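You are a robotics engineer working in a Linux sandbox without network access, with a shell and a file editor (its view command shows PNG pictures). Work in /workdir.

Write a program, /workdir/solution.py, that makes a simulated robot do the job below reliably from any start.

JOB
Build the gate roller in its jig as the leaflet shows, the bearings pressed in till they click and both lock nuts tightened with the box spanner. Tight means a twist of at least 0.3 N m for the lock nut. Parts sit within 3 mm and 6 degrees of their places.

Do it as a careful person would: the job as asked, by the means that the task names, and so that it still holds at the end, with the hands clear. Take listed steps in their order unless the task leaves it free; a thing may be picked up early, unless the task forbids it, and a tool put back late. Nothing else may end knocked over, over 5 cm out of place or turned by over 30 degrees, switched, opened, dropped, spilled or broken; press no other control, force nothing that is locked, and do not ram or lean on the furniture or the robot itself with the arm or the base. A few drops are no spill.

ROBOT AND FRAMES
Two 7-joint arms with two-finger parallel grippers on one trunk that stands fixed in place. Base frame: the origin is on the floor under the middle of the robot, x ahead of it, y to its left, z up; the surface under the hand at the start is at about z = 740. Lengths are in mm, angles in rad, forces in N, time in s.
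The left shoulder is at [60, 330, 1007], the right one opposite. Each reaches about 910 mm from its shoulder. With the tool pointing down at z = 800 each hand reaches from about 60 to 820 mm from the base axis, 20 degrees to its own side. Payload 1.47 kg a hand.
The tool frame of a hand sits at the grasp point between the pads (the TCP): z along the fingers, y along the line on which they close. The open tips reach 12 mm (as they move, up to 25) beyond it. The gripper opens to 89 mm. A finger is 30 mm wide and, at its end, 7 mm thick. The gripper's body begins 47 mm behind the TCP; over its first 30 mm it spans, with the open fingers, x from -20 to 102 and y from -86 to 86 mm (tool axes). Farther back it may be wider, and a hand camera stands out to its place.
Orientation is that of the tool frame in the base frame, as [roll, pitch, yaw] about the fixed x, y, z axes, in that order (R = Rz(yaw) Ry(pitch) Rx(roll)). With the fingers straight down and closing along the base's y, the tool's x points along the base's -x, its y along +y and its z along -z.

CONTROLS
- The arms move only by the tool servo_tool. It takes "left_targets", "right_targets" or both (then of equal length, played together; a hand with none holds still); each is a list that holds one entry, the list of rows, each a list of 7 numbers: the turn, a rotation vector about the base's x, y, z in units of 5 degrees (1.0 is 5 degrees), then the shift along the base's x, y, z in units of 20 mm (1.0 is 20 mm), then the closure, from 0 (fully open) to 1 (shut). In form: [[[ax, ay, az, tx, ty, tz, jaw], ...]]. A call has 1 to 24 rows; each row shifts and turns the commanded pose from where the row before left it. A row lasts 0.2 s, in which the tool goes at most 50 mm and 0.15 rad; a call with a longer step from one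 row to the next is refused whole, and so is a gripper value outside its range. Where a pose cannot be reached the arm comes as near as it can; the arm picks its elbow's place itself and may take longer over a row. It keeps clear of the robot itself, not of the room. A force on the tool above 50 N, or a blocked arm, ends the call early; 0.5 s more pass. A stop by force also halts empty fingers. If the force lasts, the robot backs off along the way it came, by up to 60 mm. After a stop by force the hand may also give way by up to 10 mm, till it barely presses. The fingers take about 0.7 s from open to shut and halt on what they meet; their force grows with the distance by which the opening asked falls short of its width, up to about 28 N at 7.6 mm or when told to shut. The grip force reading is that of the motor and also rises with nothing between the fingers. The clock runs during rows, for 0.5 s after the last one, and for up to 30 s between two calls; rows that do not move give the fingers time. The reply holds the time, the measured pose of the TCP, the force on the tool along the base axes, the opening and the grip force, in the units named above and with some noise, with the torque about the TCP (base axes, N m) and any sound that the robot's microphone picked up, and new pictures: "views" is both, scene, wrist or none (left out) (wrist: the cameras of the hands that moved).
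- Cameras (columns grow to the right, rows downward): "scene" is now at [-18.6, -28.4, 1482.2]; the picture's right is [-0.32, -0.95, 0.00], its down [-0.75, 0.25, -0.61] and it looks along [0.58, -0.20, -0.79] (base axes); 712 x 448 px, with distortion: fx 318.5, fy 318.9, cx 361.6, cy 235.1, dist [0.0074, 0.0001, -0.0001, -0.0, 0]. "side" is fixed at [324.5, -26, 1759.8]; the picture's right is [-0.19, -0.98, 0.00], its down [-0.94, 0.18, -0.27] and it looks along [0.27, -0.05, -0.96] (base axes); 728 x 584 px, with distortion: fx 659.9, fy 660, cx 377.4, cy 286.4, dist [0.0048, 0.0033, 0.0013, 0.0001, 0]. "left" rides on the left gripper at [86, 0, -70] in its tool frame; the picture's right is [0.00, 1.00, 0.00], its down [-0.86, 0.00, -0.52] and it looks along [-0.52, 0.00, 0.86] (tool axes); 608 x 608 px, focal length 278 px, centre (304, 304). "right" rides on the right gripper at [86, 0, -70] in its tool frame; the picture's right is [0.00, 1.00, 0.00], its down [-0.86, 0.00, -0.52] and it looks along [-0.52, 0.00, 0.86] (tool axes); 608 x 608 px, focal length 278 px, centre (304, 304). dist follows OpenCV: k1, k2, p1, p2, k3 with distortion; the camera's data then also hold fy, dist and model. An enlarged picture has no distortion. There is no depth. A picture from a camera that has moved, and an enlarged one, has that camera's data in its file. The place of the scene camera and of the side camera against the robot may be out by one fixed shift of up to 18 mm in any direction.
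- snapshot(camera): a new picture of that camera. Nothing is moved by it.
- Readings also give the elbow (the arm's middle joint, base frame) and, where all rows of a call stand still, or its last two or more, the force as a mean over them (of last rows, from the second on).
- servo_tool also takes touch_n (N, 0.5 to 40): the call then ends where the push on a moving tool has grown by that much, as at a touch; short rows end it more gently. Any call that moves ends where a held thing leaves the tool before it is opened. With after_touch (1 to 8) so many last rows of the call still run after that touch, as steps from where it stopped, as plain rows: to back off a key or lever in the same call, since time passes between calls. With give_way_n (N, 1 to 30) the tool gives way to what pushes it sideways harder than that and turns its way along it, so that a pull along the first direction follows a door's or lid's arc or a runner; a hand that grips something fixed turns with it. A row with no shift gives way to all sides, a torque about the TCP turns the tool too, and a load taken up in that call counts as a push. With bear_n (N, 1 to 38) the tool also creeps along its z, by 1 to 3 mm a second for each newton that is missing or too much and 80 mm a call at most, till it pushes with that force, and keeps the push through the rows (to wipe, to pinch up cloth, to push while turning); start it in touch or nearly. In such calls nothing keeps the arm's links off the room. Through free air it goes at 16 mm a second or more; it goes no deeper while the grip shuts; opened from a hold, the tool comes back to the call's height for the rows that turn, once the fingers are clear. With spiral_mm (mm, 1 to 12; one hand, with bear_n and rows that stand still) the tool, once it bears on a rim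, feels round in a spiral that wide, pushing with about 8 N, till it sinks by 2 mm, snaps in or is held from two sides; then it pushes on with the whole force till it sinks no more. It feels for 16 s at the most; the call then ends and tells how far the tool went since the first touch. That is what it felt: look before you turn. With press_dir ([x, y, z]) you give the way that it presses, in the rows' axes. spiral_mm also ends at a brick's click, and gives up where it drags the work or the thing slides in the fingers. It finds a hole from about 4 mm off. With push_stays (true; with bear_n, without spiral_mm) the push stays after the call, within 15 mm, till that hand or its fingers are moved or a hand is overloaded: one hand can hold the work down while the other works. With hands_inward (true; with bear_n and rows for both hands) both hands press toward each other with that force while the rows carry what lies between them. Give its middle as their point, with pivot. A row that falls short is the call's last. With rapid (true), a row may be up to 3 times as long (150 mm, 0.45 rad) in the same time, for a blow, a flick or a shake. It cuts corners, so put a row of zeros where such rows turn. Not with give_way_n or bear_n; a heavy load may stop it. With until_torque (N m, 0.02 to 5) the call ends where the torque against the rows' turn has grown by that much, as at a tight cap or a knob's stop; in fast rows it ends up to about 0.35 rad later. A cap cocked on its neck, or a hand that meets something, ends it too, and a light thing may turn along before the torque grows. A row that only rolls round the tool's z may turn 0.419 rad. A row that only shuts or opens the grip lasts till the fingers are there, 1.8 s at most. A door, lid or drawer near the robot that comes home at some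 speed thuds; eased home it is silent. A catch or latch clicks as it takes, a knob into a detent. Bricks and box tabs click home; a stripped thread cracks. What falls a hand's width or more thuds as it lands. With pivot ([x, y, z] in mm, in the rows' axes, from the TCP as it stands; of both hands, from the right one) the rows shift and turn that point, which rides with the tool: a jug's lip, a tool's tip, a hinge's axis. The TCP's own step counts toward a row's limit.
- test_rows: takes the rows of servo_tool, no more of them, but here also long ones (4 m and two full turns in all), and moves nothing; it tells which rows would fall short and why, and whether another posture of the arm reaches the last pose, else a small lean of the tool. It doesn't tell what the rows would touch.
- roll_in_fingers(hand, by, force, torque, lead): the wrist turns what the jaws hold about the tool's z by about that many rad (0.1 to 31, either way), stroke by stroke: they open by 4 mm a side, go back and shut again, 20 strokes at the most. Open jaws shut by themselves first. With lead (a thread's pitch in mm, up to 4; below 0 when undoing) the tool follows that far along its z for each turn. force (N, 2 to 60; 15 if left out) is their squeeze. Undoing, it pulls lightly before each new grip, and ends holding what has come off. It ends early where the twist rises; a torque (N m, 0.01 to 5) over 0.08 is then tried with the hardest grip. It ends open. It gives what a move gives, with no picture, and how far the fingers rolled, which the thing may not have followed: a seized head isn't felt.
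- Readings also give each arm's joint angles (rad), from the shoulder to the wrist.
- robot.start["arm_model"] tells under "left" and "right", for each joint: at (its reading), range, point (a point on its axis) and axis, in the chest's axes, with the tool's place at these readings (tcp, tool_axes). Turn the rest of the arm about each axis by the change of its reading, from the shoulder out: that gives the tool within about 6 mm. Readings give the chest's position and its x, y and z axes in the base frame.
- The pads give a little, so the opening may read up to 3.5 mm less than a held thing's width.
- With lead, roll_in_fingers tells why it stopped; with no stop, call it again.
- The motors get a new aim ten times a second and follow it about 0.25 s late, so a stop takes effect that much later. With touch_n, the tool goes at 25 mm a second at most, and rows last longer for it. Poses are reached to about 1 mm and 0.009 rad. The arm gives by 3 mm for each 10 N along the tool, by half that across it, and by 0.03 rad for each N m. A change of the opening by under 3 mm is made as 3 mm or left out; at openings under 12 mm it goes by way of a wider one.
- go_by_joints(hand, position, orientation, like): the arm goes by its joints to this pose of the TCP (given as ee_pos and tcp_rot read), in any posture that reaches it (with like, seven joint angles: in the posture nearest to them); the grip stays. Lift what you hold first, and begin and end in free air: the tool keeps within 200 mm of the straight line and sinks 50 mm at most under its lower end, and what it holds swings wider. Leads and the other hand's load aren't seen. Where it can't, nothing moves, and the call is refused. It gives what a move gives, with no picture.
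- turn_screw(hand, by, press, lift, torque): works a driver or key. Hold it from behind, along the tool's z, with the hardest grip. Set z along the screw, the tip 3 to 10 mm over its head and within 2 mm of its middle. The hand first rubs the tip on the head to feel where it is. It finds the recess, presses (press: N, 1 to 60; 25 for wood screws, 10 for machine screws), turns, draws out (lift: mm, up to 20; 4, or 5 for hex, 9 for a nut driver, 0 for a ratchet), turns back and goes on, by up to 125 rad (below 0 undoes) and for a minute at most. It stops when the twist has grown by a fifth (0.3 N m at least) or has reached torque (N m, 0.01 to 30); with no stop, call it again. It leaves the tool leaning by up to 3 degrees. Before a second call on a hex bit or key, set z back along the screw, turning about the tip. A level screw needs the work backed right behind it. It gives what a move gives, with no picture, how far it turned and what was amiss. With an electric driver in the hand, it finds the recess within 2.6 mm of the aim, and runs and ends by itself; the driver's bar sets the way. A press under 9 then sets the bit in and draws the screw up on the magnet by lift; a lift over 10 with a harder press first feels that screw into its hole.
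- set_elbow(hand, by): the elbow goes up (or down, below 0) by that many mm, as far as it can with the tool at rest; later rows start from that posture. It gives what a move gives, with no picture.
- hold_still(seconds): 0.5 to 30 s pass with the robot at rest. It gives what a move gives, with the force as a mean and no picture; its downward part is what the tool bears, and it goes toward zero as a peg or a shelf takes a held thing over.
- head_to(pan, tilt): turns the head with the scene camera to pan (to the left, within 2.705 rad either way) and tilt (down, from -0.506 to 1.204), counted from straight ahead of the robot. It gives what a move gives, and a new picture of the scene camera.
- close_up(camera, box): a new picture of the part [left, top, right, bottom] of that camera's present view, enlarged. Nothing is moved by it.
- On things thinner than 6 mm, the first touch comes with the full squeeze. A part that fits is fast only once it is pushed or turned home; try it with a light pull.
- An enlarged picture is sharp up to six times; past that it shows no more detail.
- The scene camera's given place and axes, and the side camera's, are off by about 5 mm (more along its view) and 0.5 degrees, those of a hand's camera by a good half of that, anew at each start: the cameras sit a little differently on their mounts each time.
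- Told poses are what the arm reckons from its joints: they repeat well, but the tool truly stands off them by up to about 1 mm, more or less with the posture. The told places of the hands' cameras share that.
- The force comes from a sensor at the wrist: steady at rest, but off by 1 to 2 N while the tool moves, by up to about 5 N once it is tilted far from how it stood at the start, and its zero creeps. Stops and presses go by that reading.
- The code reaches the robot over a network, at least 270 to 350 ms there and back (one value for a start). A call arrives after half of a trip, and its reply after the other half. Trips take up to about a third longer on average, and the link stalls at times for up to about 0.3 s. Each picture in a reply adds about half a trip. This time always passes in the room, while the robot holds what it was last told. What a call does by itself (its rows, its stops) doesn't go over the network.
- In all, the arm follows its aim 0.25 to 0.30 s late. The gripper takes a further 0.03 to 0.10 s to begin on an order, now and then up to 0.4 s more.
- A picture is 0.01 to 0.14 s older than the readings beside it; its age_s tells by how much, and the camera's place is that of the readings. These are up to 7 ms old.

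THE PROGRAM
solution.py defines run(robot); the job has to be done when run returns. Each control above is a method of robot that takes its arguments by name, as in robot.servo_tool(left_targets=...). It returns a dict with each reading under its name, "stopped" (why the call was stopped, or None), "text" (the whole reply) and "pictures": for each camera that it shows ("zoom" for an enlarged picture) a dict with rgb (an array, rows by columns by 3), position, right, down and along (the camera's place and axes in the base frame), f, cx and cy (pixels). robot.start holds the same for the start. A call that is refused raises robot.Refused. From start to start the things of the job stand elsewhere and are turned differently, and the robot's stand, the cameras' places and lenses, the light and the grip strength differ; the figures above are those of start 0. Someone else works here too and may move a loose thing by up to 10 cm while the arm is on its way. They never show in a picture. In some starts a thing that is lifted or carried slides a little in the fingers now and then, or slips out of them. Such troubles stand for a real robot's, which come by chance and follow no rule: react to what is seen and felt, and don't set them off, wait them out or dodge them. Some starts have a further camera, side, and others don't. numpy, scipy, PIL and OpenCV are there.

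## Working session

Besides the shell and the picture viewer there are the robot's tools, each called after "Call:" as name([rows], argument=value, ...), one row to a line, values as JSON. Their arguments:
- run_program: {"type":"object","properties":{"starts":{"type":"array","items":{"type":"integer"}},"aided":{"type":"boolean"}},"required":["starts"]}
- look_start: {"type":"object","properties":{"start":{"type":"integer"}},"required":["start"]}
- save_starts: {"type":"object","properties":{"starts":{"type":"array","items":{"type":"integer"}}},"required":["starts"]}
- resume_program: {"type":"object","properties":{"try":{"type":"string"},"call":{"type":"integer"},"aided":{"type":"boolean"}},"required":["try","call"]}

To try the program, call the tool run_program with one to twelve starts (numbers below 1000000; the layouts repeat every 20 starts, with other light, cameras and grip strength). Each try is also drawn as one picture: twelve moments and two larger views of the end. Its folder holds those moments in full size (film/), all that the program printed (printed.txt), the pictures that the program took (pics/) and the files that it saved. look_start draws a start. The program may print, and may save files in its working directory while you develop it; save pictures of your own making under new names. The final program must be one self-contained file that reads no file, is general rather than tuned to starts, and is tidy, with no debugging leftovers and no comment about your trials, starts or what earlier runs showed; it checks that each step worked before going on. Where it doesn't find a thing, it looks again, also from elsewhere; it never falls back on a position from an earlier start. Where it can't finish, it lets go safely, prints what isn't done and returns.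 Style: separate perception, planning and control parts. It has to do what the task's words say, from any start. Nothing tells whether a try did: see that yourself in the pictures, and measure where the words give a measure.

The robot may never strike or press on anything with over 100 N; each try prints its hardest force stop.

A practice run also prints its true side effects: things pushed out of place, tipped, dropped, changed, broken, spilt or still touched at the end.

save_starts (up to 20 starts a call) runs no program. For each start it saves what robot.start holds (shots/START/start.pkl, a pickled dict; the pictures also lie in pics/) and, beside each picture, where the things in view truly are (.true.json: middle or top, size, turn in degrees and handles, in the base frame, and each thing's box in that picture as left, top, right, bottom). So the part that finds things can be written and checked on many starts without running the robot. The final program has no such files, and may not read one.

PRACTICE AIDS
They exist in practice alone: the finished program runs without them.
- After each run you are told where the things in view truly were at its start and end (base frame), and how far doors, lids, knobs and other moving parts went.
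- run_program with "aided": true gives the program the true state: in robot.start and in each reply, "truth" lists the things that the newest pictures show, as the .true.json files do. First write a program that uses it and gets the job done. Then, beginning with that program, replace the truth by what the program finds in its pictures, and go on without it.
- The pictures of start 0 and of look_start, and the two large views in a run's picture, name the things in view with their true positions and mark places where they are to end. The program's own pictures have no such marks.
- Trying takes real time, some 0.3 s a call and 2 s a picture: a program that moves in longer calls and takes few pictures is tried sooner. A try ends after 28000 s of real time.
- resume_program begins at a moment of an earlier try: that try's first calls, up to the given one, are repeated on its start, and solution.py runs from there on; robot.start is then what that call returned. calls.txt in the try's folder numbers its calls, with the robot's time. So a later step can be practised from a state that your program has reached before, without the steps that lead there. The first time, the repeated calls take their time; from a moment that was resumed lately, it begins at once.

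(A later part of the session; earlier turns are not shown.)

Call:
run_program(starts=[29,26,35])

```text
start 29: the program crashed; ended at 933 s after 409 calls; force stops 0; side effects: none; picture: runs/013_start29/film.png
truly, at the start (base frame, mm): axle plate middle [703.0, 27.0, 766.0], turned 109.0 degrees; stem block middle [438.0, 180.0, 754.0], turned 114.0 degrees; cover plate middle [685.0, 242.0, 766.0], turned -93.0 degrees; grooved wheel middle [749.0, 57.0, 749.0], turned 175.0 degrees; brass spacer middle [562.0, 140.0, 744.0], turned -171.0 degrees; brass spacer middle [741.0, -135.0, 744.0], turned -113.0 degrees; grooved wheel middle [598.0, -297.0, 749.0], turned -146.0 degrees; brass spacer middle [439.0, -13.0, 744.0], turned -170.0 degrees; brass spacer middle [466.0, 42.0, 744.0], turned 141.0 degrees; ball bearing middle [695.0, -325.0, 744.0], turned 162.0 degrees; lock nut middle [720.0, -200.0, 764.0], turned -90.0 degrees; ball bearing middle [401.0, -243.0, 744.0], turned -156.0 degrees; lock nut middle [720.0, -250.0, 764.0], turned -90.0 degrees; box spanner middle [550.0, 390.0, 808.0], turned 0.0 degrees
truly, at the end (base frame, mm): axle plate middle [581.0, 0.0, 787.0], turned -90.0 degrees; stem block middle [562.0, -1.0, 785.0], turned -90.0 degrees; cover plate middle [581.0, 0.0, 801.0], turned -90.0 degrees; grooved wheel middle [595.0, 45.0, 780.0], turned 160.0 degrees; brass spacer middle [595.0, 45.0, 793.0], turned -96.0 degrees; brass spacer middle [595.0, 45.0, 775.0], turned -114.0 degrees; grooved wheel middle [594.0, -45.0, 780.0], turned -101.0 degrees; brass spacer middle [595.0, -45.0, 793.0], turned -172.0 degrees; brass spacer middle [595.0, -46.0, 775.0], turned 140.0 degrees; ball bearing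 middle [594.0, -45.0, 784.0], turned -162.0 degrees; lock nut middle [594.0, 45.0, 810.0], turned -60.0 degrees; ball bearing middle [595.0, 45.0, 784.0], turned -138.0 degrees; lock nut middle [720.0, -250.0, 764.0], turned -90.0 degrees; box spanner middle [550.0, 390.0, 808.0], turned 0.0 degrees; roller leaflet middle [932.0, -37.0, 873.0], turned -88.0 degrees
Setback: the left arm does not reach [504.  35. 915.]
Setback: the left arm does not reach [504.  35. 915.]
Setback: the left arm does not reach [504.  35. 915.]
Setback: the left arm does not reach [504.  35. 915.]
Setback: the left arm does not reach [504.  35. 915.]
Setback: the left arm does not reach [504.  35. 915.]
Setback: the left arm does not reach [504.  35. 915.]
Traceback (most recent call last):
  File "solution.py", line 1599, in run
    Job(robot).do()
    ~~~~~~~~~~~~~^^
  File "solution.py", line 1584, in do
    parts.append(self.persist(self.build_in, seat))
                 ~~~~~~~~~~~~^^^^^^^^^^^^^^^^^^^^^
  File "solution.py", line 1439, in persist
    raise Trouble("it did not work in several attempts")
<run_path>.Trouble: it did not work in several attempts

start 26: the program crashed; ended at 942 s after 434 calls; force stops 0; side effects: none; picture: runs/013_start26/film.png
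truly, at the start (base frame, mm): axle plate middle [476.0, 119.0, 768.0], turned -115.0 degrees; stem block middle [384.0, 286.0, 754.0], turned 140.0 degrees; cover plate middle [677.0, 341.0, 766.0], turned -85.0 degrees; grooved wheel middle [438.0, -36.0, 749.0], turned -33.0 degrees; brass spacer middle [600.0, -198.0, 744.0], turned -11.0 degrees; brass spacer middle [792.0, 115.0, 744.0], turned -106.0 degrees; grooved wheel middle [709.0, 100.0, 749.0], turned -14.0 degrees; brass spacer middle [610.0, -256.0, 744.0], turned -32.0 degrees; brass spacer middle [693.0, -278.0, 744.0], turned 15.0 degrees; ball bearing middle [797.0, 38.0, 744.0], turned 152.0 degrees; lock nut middle [720.0, -100.0, 764.0], turned -90.0 degrees; ball bearing middle [650.0, -54.0, 744.0], turned 120.0 degrees; lock nut middle [720.0, -150.0, 764.0], turned -90.0 degrees; box spanner middle [550.0, 490.0, 808.0], turned 0.0 degrees
truly, at the end (base frame, mm): axle plate middle [581.0, 99.0, 787.0], turned -90.0 degrees; stem block middle [562.0, 99.0, 785.0], turned -90.0 degrees; cover plate middle [581.0, 99.0, 801.0], turned -90.0 degrees; grooved wheel middle [594.0, 54.0, 780.0], turned -33.0 degrees; brass spacer middle [595.0, 54.0, 775.0], turned 8.0 degrees; brass spacer middle [595.0, 144.0, 775.0], turned -81.0 degrees; grooved wheel middle [595.0, 144.0, 780.0], turned -89.0 degrees; brass spacer middle [595.0, 144.0, 793.0], turned -2.0 degrees; brass spacer middle [595.0, 54.0, 793.0], turned 52.0 degrees; ball bearing middle [595.0, 144.0, 784.0], turned 150.0 degrees; lock nut middle [720.0, -100.0, 764.0], turned -90.0 degrees; ball bearing middle [594.0, 54.0, 784.0], turned 118.0 degrees; lock nut middle [595.0, 144.0, 810.0], turned -54.0 degrees; box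 spanner middle [550.0, 490.0, 808.0], turned 0.0 degrees; roller leaflet middle [934.0, 96.0, 873.0], turned -89.0 degrees
Setback: the right arm was stopped: stopped in row 8 (right hand): the held thing left the tool; the commanded pose is now the measured one
Setback: the left arm does not reach [507. 121. 916.]
Setback: the left arm does not reach [507. 121. 916.]
Setback: the left arm does not reach [507. 121. 916.]
Setback: the left arm does not reach [507. 121. 916.]
Setback: the left arm does not reach [507. 121. 916.]
Setback: the left arm does not reach [507. 121. 916.]
Traceback (most recent call last):
  File "solution.py", line 1599, in run
    Job(robot).do()
    ~~~~~~~~~~~~~^^
  File "solution.py", line 1584, in do
    parts.append(self.persist(self.build_in, seat))
                 ~~~~~~~~~~~~^^^^^^^^^^^^^^^^^^^^^
  File "solution.py", line 1439, in persist
    raise Trouble("it did not work in several attempts")
<run_path>.Trouble: it did not work in several attempts

start 35: the program crashed; ended at 1000 s after 437 calls; force stops 0; side effects: none; picture: runs/013_start35/film.png
truly, at the start (base frame, mm): axle plate middle [722.0, 125.0, 766.0], turned -91.0 degrees; stem block middle [398.0, 329.0, 754.0], turned 100.0 degrees; cover plate middle [709.0, 386.0, 766.0], turned -94.0 degrees; grooved wheel middle [424.0, 165.0, 749.0], turned -19.0 degrees; brass spacer middle [740.0, -320.0, 744.0], turned 15.0 degrees; brass spacer middle [839.0, -48.0, 744.0], turned 128.0 degrees; grooved wheel middle [502.0, -175.0, 749.0], turned 45.0 degrees; brass spacer middle [827.0, -132.0, 744.0], turned 27.0 degrees; brass spacer middle [641.0, -226.0, 744.0], turned -151.0 degrees; ball bearing middle [580.0, -24.0, 744.0],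 turned -130.0 degrees; lock nut middle [720.0, -50.0, 764.0], turned -90.0 degrees; ball bearing middle [656.0, -128.0, 744.0], turned 11.0 degrees; lock nut middle [720.0, -100.0, 764.0], turned -90.0 degrees
truly, at the end (base frame, mm): axle plate middle [580.0, 150.0, 787.0], turned -90.0 degrees; stem block middle [562.0, 149.0, 785.0], turned -90.0 degrees; cover plate middle [581.0, 150.0, 801.0], turned -90.0 degrees; grooved wheel middle [594.0, 195.0, 780.0], turned -35.0 degrees; brass spacer middle [594.0, 194.0, 775.0], turned 65.0 degrees; brass spacer middle [594.0, 104.0, 793.0], turned 158.0 degrees; grooved wheel middle [594.0, 104.0, 780.0], turned 74.0 degrees; brass spacer middle [594.0, 104.0, 775.0], turned 59.0 degrees; brass spacer middle [594.0, 195.0, 793.0], turned -119.0 degrees; ball bearing middle [594.0, 104.0, 784.0], turned -113.0 degrees; lock nut middle [720.0, -50.0, 764.0], turned -90.0 degrees; ball bearing middle [594.0, 195.0, 784.0], turned 41.0 degrees; lock nut middle [594.0, 195.0, 815.0], turned -45.0 degrees; roller leaflet middle [919.0, 201.0, 873.0], turned -91.0 degrees; box spanner middle [550.0, 540.0, 808.0], turned 0.0 degrees
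Setback: the brass spacer is no longer where it was
Setback: the bearing did not click
Setback: the left arm does not reach [507. 166. 915.]
Setback: the left arm does not reach [507. 166. 915.]
Setback: the left arm does not reach [507. 166. 915.]
Setback: the left arm does not reach [507. 166. 915.]
Setback: the left arm does not reach [507. 166. 915.]
Setback: the left arm does not reach [507. 166. 915.]
Setback: the left arm does not reach [507. 166. 915.]
Traceback (most recent call last):
  File "solution.py", line 1599, in run
    Job(robot).do()
    ~~~~~~~~~~~~~^^
  File "solution.py", line 1584, in do
    parts.append(self.persist(self.build_in, seat))
                 ~~~~~~~~~~~~^^^^^^^^^^^^^^^^^^^^^
  File "solution.py", line 1439, in persist
    raise Trouble("it did not work in several attempts")
<run_path>.Trouble: it did not work in several attempts
```

```bash
cd /workdir && wc -l src/*.py dev/*.py && ls runs | tail -8
```

```text
   184 src/a_geometry.py
   132 src/a_parts.py
   251 src/b_view.py
   180 src/c_find.py
   285 src/d_plan.py
   127 src/e_control.py
   125 src/f_cell.py
   125 src/g_hands.py
   190 src/h_job.py
    47 dev/cal0.py
    41 dev/e1.py
    38 dev/e2.py
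    39 dev/e3.py
    17 dev/e4.py
    18 dev/e5.py
    21 dev/e6.py
    16 dev/e7.py
    41 dev/ld.py
    55 dev/log.py
    25 dev/m0.py
    19 dev/m1.py
     7 dev/m2.py
     8 dev/m3.py
    34 dev/m4.py
     8 dev/m5.py
    23 dev/m6.py
    16 dev/m7.py
    14 dev/m8.py
    13 dev/t1.py
    18 dev/t2.py
    16 dev/t3.py
    14 dev/t4.py
    36 dev/x0.py
  2183 total
008_start9
009_start9
010_start9
011_start9
012_start9
013_start26
013_start29
013_start35
```

```bash
cd /workdir && cat src/a_geometry.py src/a_parts.py
```

```text
"""Builds the gate roller in its jig, as the leaflet shows.

The file has five parts: measures, perception (hand cameras only), planning
(reach, clearance, choice of grip), control (the arms) and the job itself.
Lengths are in mm, angles in rad, forces in N.
"""
import functools
import itertools

import cv2
import numpy as np
from scipy.optimize import least_squares
from scipy.spatial.transform import Rotation

# =============================================================================
# Measures
# =============================================================================

UP = np.array([0.0, 0.0, 1.0])


def turn(vector):
    """Rotation matrix of a rotation vector."""
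    return Rotation.from_rotvec(vector).as_matrix()


def turn_between(start, end):
    """Rotation vector, in base axes, that takes one rotation matrix to another."""
    return Rotation.from_matrix(end @ start.T).as_rotvec()


def wrap(angle, period=2 * np.pi):
    return (angle + period / 2) % period - period / 2


def flat_distance(a, b):
    return float(np.hypot(a[0] - b[0], a[1] - b[1]))


class Pose:
    """A frame: its origin p and its axes, the columns of R."""

    def __init__(self, p=(0, 0, 0), R=None):
        self.p = np.array(p, float)
        self.R = np.eye(3) if R is None else np.array(R, float)

    @staticmethod
    def level(p, yaw=0.0):
        return Pose(p, turn(UP * yaw))

    def __mul__(self, other):
        return Pose(self.p + self.R @ other.p, self.R @ other.R)

    def __call__(self, points):
        return np.asarray(points, float) @ self.R.T + self.p

    def inverse(self):
        return Pose(-self.R.T @ self.p, self.R.T)

    def shifted(self, shift):
        return Pose(self.p + shift, self.R)

    def raised(self, height):
        return self.shifted(UP * height)

    @property
    def yaw(self):
        return float(np.arctan2(self.R[1, 0], self.R[0, 0]))

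    @property
    def tilt(self):
        """Angle of the z axis to the vertical, up or down."""
        return float(np.arccos(min(1.0, abs(self.R[2, 2]))))


def tool_axes(yaw, lean=0.0):
    """Fingers down, the camera's side toward yaw, the tips leaning toward the camera's side."""
    return turn([0, 0, yaw]) @ turn([0, -lean, 0]) @ turn([np.pi, 0, 0])


BENCH_Z = 740.0
SHOULDERS = {"left": np.array([60.0, 330.0, 1007.0]), "right": np.array([60.0, -330.0, 1007.0])}
FULL_OPENING = 88.8
FINGER_HALF_WIDTH = 15.0
HAND_CAMERA = Pose([86.2, 0.0, -70.5], turn([0, -0.5433, 0]) @ turn([0, 0, np.pi / 2]))
HAND_FOCAL, HAND_SIZE = 278.4, 608


def tip_reach(opening):
    """How far the finger tips stand out beyond the TCP at this opening."""
    return float(np.interp(opening, [0, 13, 22, 30, 40, 56, 71, 89], [24.3, 24.9, 24.9, 24.5, 23.8, 21.7, 18.3, 12.3]))


def gripper_boxes(opening):
    """The fingers, their links and the gripper's body as (low, high) corners in the tool frame."""
    inner, tip = opening / 2, tip_reach(opening)
    boxes = [([-38, -60, -150], [38, 60, -52])]
    for side in (-1, 1):
        for half, thick, start, end in ((15, 7, 0, 46), (9, 14, 8, 46), (15, 18, 37, 52), (15, 32, 47, 62), (15, 46, 57, 80)):
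            ys = sorted((side * inner, side * (inner + thick)))
            boxes.append(([-half, ys[0], tip - end], [half, ys[1], tip - start]))
    return np.array(boxes, float)


def behind_gripper(tool, eye, opening, points):
    """Which of some points the gripper hides from an eye."""
    to_tool = tool.inverse()
    spans = (to_tool(points) - to_tool(eye))[:, None, None] + 1e-9
    shares = (gripper_boxes(opening) - to_tool(eye)) / spans
    enter, leave = shares.min(axis=2).max(axis=2), shares.max(axis=2).min(axis=2)
    return np.any((enter < leave) & (enter < 1.0) & (leave > 0.0), axis=1)


class Edges:
    """Points on a part's edges, in its own frame, each with a tangent and a group name.

    An edge shows where just one of its two faces looks toward the camera. With
    one face given it is a plain edge of that face, with two a piece of outline.
    """

    def __init__(self, points, tangents, face=UP, other_face=0.0, group=""):
        self.points = np.array(points, float)
        self.tangents, self.face, self.other_face = (np.broadcast_to(each, self.points.shape)
                                                     for each in (tangents, face, other_face))
        self.groups = np.broadcast_to(group, len(self.points))

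    def _columns(self):
        return self.points, self.tangents, self.face, self.other_face, self.groups

    def __add__(self, other):
        return Edges(*(np.concatenate(pair) for pair in zip(self._columns(), other._columns())))

    def where(self, chosen):
        return Edges(*(column[chosen] for column in self._columns()))

    def only(self, *groups):
        return self.where(np.isin(self.groups, groups))

    def shown_to(self, eye):
        return (np.sum(self.face * (eye - self.points), axis=1) > 0) ^ (np.sum(self.other_face * (eye - self.points), axis=1) > 0)

    @staticmethod
    def circle(radius, centre=(0, 0, 0), count=48, slope=0.0, group=""):
        """A level circle; slope tilts the face beside it outward (above 0) or inward."""
        angles = (np.arange(count) + 0.5) * 2 * np.pi / count
        outward = np.column_stack([np.cos(angles), np.sin(angles), np.zeros(count)])
        return Edges(centre + radius * outward, np.cross(UP, outward), UP + slope * outward, group=group)

    @staticmethod
    def polygon(corners, z=0.0, spacing=3.0, outline_of=None, group=""):
        """A level polygon, counter-clockwise; outline_of is the normal of the face whose outline it is."""
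        corners = np.column_stack([corners, np.full(len(corners), z)])
        points, tangents = [], []
        for start, end in zip(corners, np.roll(corners, -1, axis=0)):
            length = np.linalg.norm(end - start)
            count = max(2, int(length / spacing))
            points.append(start + np.outer((np.arange(count) + 0.5) / count, end - start))
            tangents.append(np.tile((end - start) / length, (count, 1)))
        points, tangents = np.vstack(points), np.vstack(tangents)
        if outline_of is None:
            return Edges(points, tangents, group=group)
        return Edges(points, tangents, outline_of, np.cross(tangents, UP), group)

    @staticmethod
    def bar(radius, half_length, chamfer, group, facets=40):
        """The outline of a round bar along x, with chamfered ends."""
        along = np.array([1.0, 0.0, 0.0])
        spokes = np.array([[0, np.cos(a), np.sin(a)] for a in np.arange(2 * facets) * np.pi / facets])
        places = np.outer(np.linspace(4 - half_length, half_length - 4, 24), along)
        edges = [Edges(places + radius * spokes[i], along, spokes[i - 1], spokes[i + 1], group) for i in range(0, 2 * facets, 2)]
        for end in (along, -along):
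            edges += [Edges(end * (half_length - chamfer) + radius * spokes, np.cross(along, spokes), end + spokes, spokes, group),
                      Edges(end * half_length + (radius - chamfer) * spokes, np.cross(along, spokes), end, end + spokes, group)]
        return joined(edges)


def joined(edges):
    first, *others = edges
    return sum(others, first)


def rectangle(x0, x1, y0, y1):
    return np.array([[x0, y0], [x1, y0], [x1, y1], [x0, y1]], float)


class Solid:
    """An upright box or cylinder in a thing's frame, reaching down from its top."""

    def __init__(self, centre, half, top, depth, radius=0.0):
        self.centre = np.array([*centre, top - depth / 2], float)
        self.half, self.radius = np.array([*half, depth / 2], float), radius

    @staticmethod
    def post(centre, radius, top, depth):
        return Solid(centre, (0, 0), top, depth, radius)

    def distance(self, points):
        beyond = np.abs(points - self.centre) - self.half
        flat = (np.linalg.norm(np.maximum(beyond[..., :2], 0), axis=-1)
                + np.minimum(beyond[..., :2].max(axis=-1), 0) - self.radius)
        return (np.hypot(np.maximum(flat, 0), np.maximum(beyond[..., 2], 0))
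                + np.minimum(np.maximum(flat, beyond[..., 2]), 0))


class Kind:
    """A kind of thing. Its frame sits in the middle of its top face, z up.

    height: of that face over the thing's foot; period: the turn after which it looks the same;
    colour: the cue that finds it; marks, blanks: patches (x, y, half x, half y, inner radius,
    outer radius) where that cue is present and absent.
    """

    def __init__(self, name, height, period, colour, marks, blanks, edges, solids):
        self.name, self.height, self.period, self.colour = name, height, period, colour
        self.marks, self.blanks, self.edges, self.solids = marks, blanks, edges, solids
        self.radius = max(np.linalg.norm(np.abs(s.centre[:2]) + s.half[:2]) + s.radius for s in solids)
        self.top = max(s.centre[2] + s.half[2] for s in solids)


class Thing:
    """A kind of thing at a pose; score tells how sure the cameras are of it."""

    def __init__(self, kind, pose, score=1.0):
        self.kind, self.pose, self.score = kind, pose, score

    def distance(self, points):
        local = self.pose.inverse()(points)
        return np.min([solid.distance(local) for solid in self.kind.solids], axis=0)


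def band(inner, outer, x=0.0, y=0.0):
    return x, y, 0, 0, inner, outer


def slab(half_x, half_y, x=0.0, y=0.0, inner=-1.0, outer=0.1):
    return x, y, half_x, half_y, inner, outer


def ring_edges(outer, bore, chamfer):
    """The top of a ring whose rim and bore are both chamfered."""
    return (Edges.circle(outer - chamfer, count=72) + Edges.circle(outer, (0, 0, -chamfer), 36, slope=1.5)
            + Edges.circle(bore + chamfer) + Edges.circle(bore, (0, 0, -chamfer), 24, slope=-1.5))


def board(name, half, screws, period, solids, edges=()):
    """A wooden board that four screws hold to the bench."""
    places = rectangle(-screws[0], screws[0], -screws[1], screws[1])
    outline = Edges.polygon(rectangle(-half[0], half[0], -half[1], half[1]), -0.4, 10, group="outline")
    return Kind(name, 12.0, period, "steel", [band(-1, 3.5, *place) for place in places],
                [band(5.5, 8, *place) for place in places],
                joined([outline, *(Edges.circle(3.75, (*place, 0.2), 20, group="screws") for place in places), *edges]),
                [Solid((0, 0), half, 0, 12), *solids])


def plate_outline():
    """The plates' outline against what lies behind them."""
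    corners = rectangle(-74.9, 74.9, -28.9, 28.9)
    return Edges.polygon(corners, -0.4, 4, UP, "outline") + Edges.polygon(corners, -4.6, 4, -UP, "outline")


def stud_edges(places, height, flat, radius, group):
    return joined([Edges.circle(flat, (*place, height), 32, group=group)
                   + Edges.circle(radius, (*place, height - 1.7), 32, slope=1.5, group=group) for place in places])


def socket_arc(radius, z):
    """The parts of a circle on the spanner's socket that show past the ends of its handle."""
    circle = Edges.circle(radius, (0, 0, z), 140, slope=50, group="socket")
    return circle.where(np.abs(circle.points[:, 0]) > 0.65 * radius)


AXLES = np.array([[-45.0, 14.0], [45.0, 14.0]])
PINS = np.array([[0.0, 10.0], [0.0, -16.0]])
AXLE_HEIGHT, PIN_HEIGHT, PEG_HEIGHT = 44.0, 22.0, 12.0
JIG_FLOOR = 14.0
THREAD_PITCH = 1.5
NUT_CORNERS = 9.8 * np.array([[np.cos(a), np.sin(a)] for a in np.arange(6) * np.pi / 3])

SPACER = Kind("brass spacer", 9.0, 0.0, "brass", [band(6.5, 10)], [band(-1, 3.5), band(14, 17)],
              ring_edges(11, 5.35, 0.8), [Solid.post((0, 0), 11, 0, 9)])
BEARING = Kind("ball bearing", 9.0, 0.0, "red", [band(8.5, 12)], [band(-1, 6), band(14.5, 17)],
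               ring_edges(15, 5.25, 0.7) + Edges.circle(12.4, count=72) + Edges.circle(8.0, count=60),
               [Solid.post((0, 0), 15, 0, 9)])
WHEEL = Kind("grooved wheel", 18.0, 0.0, "steel", [band(17.5, 26)], [band(-1, 8), band(32, 37)],
             ring_edges(28, 15.2, 1.0), [Solid.post((0, 0), 28, 0, 18)])
NUT = Kind("lock nut", 9.7, np.pi / 3, "blue", [band(5.3, 7.4)], [band(-1, 2.5), band(10.5, 13)],
           Edges.circle(7.2, group="collar") + Edges.circle(5.3, group="collar")
           + Edges.circle(7.7, (0, 0, -1.7), slope=3.4, group="collar")
           + Edges.polygon(NUT_CORNERS, -1.7, 1.0, group="flats"), [Solid.post((0, 0), 9.8, 0, 9.7)])
BLOCK = Kind("stem block", 27.2, np.pi, "steel", [slab(10, 6), slab(2, 23, 8.5), slab(2, 23, -8.5)],
             [slab(12, 25, inner=4, outer=9)],
             joined([Edges.polygon(rectangle(-11.7, 11.7, -24.7, 24.7), -0.2, 2, group="outline"),
                     *(Edges.circle(5.3, (0, y, 0), group="holes")
                       + Edges.circle(4.25, (0, y, -1), slope=-1.5, group="holes") for y in (-13, 13))]),
             [Solid((0, 0), (12, 25), 0, 27.2), Solid((0, -40), (6, 15.5), -7.6, 19.6)])
COVER = Kind("cover plate", 5.0, np.pi, "green", [slab(70, 25)], [slab(75, 29, inner=5, outer=14)],
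             joined([plate_outline(), *(Edges.circle(5.5, (*place, 0), group="holes") for place in AXLES)]),
             [Solid((0, 0), (75, 29), 0, 5)])
PLATE = Kind("axle plate", 11.0, np.pi, "green", COVER.marks, COVER.blanks,
             plate_outline() + stud_edges(AXLES, AXLE_HEIGHT, 4, 5, "axles") + stud_edges(PINS, PIN_HEIGHT, 2.5, 4, "pins"),
             [Solid((0, 0), (75, 29), 0, 11), *(Solid.post(place, 5, AXLE_HEIGHT, 44) for place in AXLES),
              *(Solid.post(place, 4, PIN_HEIGHT, 22) for place in PINS)])
SPANNER = Kind("box spanner", 104.0, np.pi, "red", [slab(39, 7)], [slab(42, 9, inner=5, outer=11)],
               Edges.bar(9, 42, 2, "handle") + socket_arc(12, -104) + socket_arc(12, -78),
               [Solid((0, 0), (42, 9), 9, 18), Solid.post((0, 0), 6, 0, 104), Solid.post((0, 0), 13.5, -62, 42)])
SPANNER_STAND = board("spanner stand", (25, 27), (17, 20), np.pi, [Solid.post((0, 0), 7.3, PEG_HEIGHT, PEG_HEIGHT)])
JIG = board("jig", (111.5, 49.5), (104, 42), np.pi, [Solid((0, 0), (90, 39), JIG_FLOOR + 4, 18)],
            [Edges.circle(10.3, (*place, JIG_FLOOR), group="holes") for place in AXLES])
RACK = board("plate rack", (84.5, 81.5), (77, 74), np.pi, [Solid((x, 0), (5, 72), 12, 12) for x in (-26.5, 26.5)],
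             [Edges.polygon(rectangle(x - 5, x + 5, -68, 68), 12, 5) for x in (-26.5, 26.5)])
NUT_STAND = board("nut stand", (55, 22), (47, 14), np.pi,
                  [Solid.post((x, 0), radius, top, top) for x in (-25, 25) for radius, top in ((7, 8), (3.5, 11))])
LEAFLET = Kind("leaflet", 1.0, 2 * np.pi, "paper", [slab(210, 12, y=13)],
               [slab(210, 5, y=-7), slab(14, 12, 234, 8), slab(14, 12, -234, 8)], None,
               [Solid((0, 100 + 0.3 * z), (213, 100 - 0.3 * z), z + 10, z + 10) for z in range(0, 270, 15)])
```

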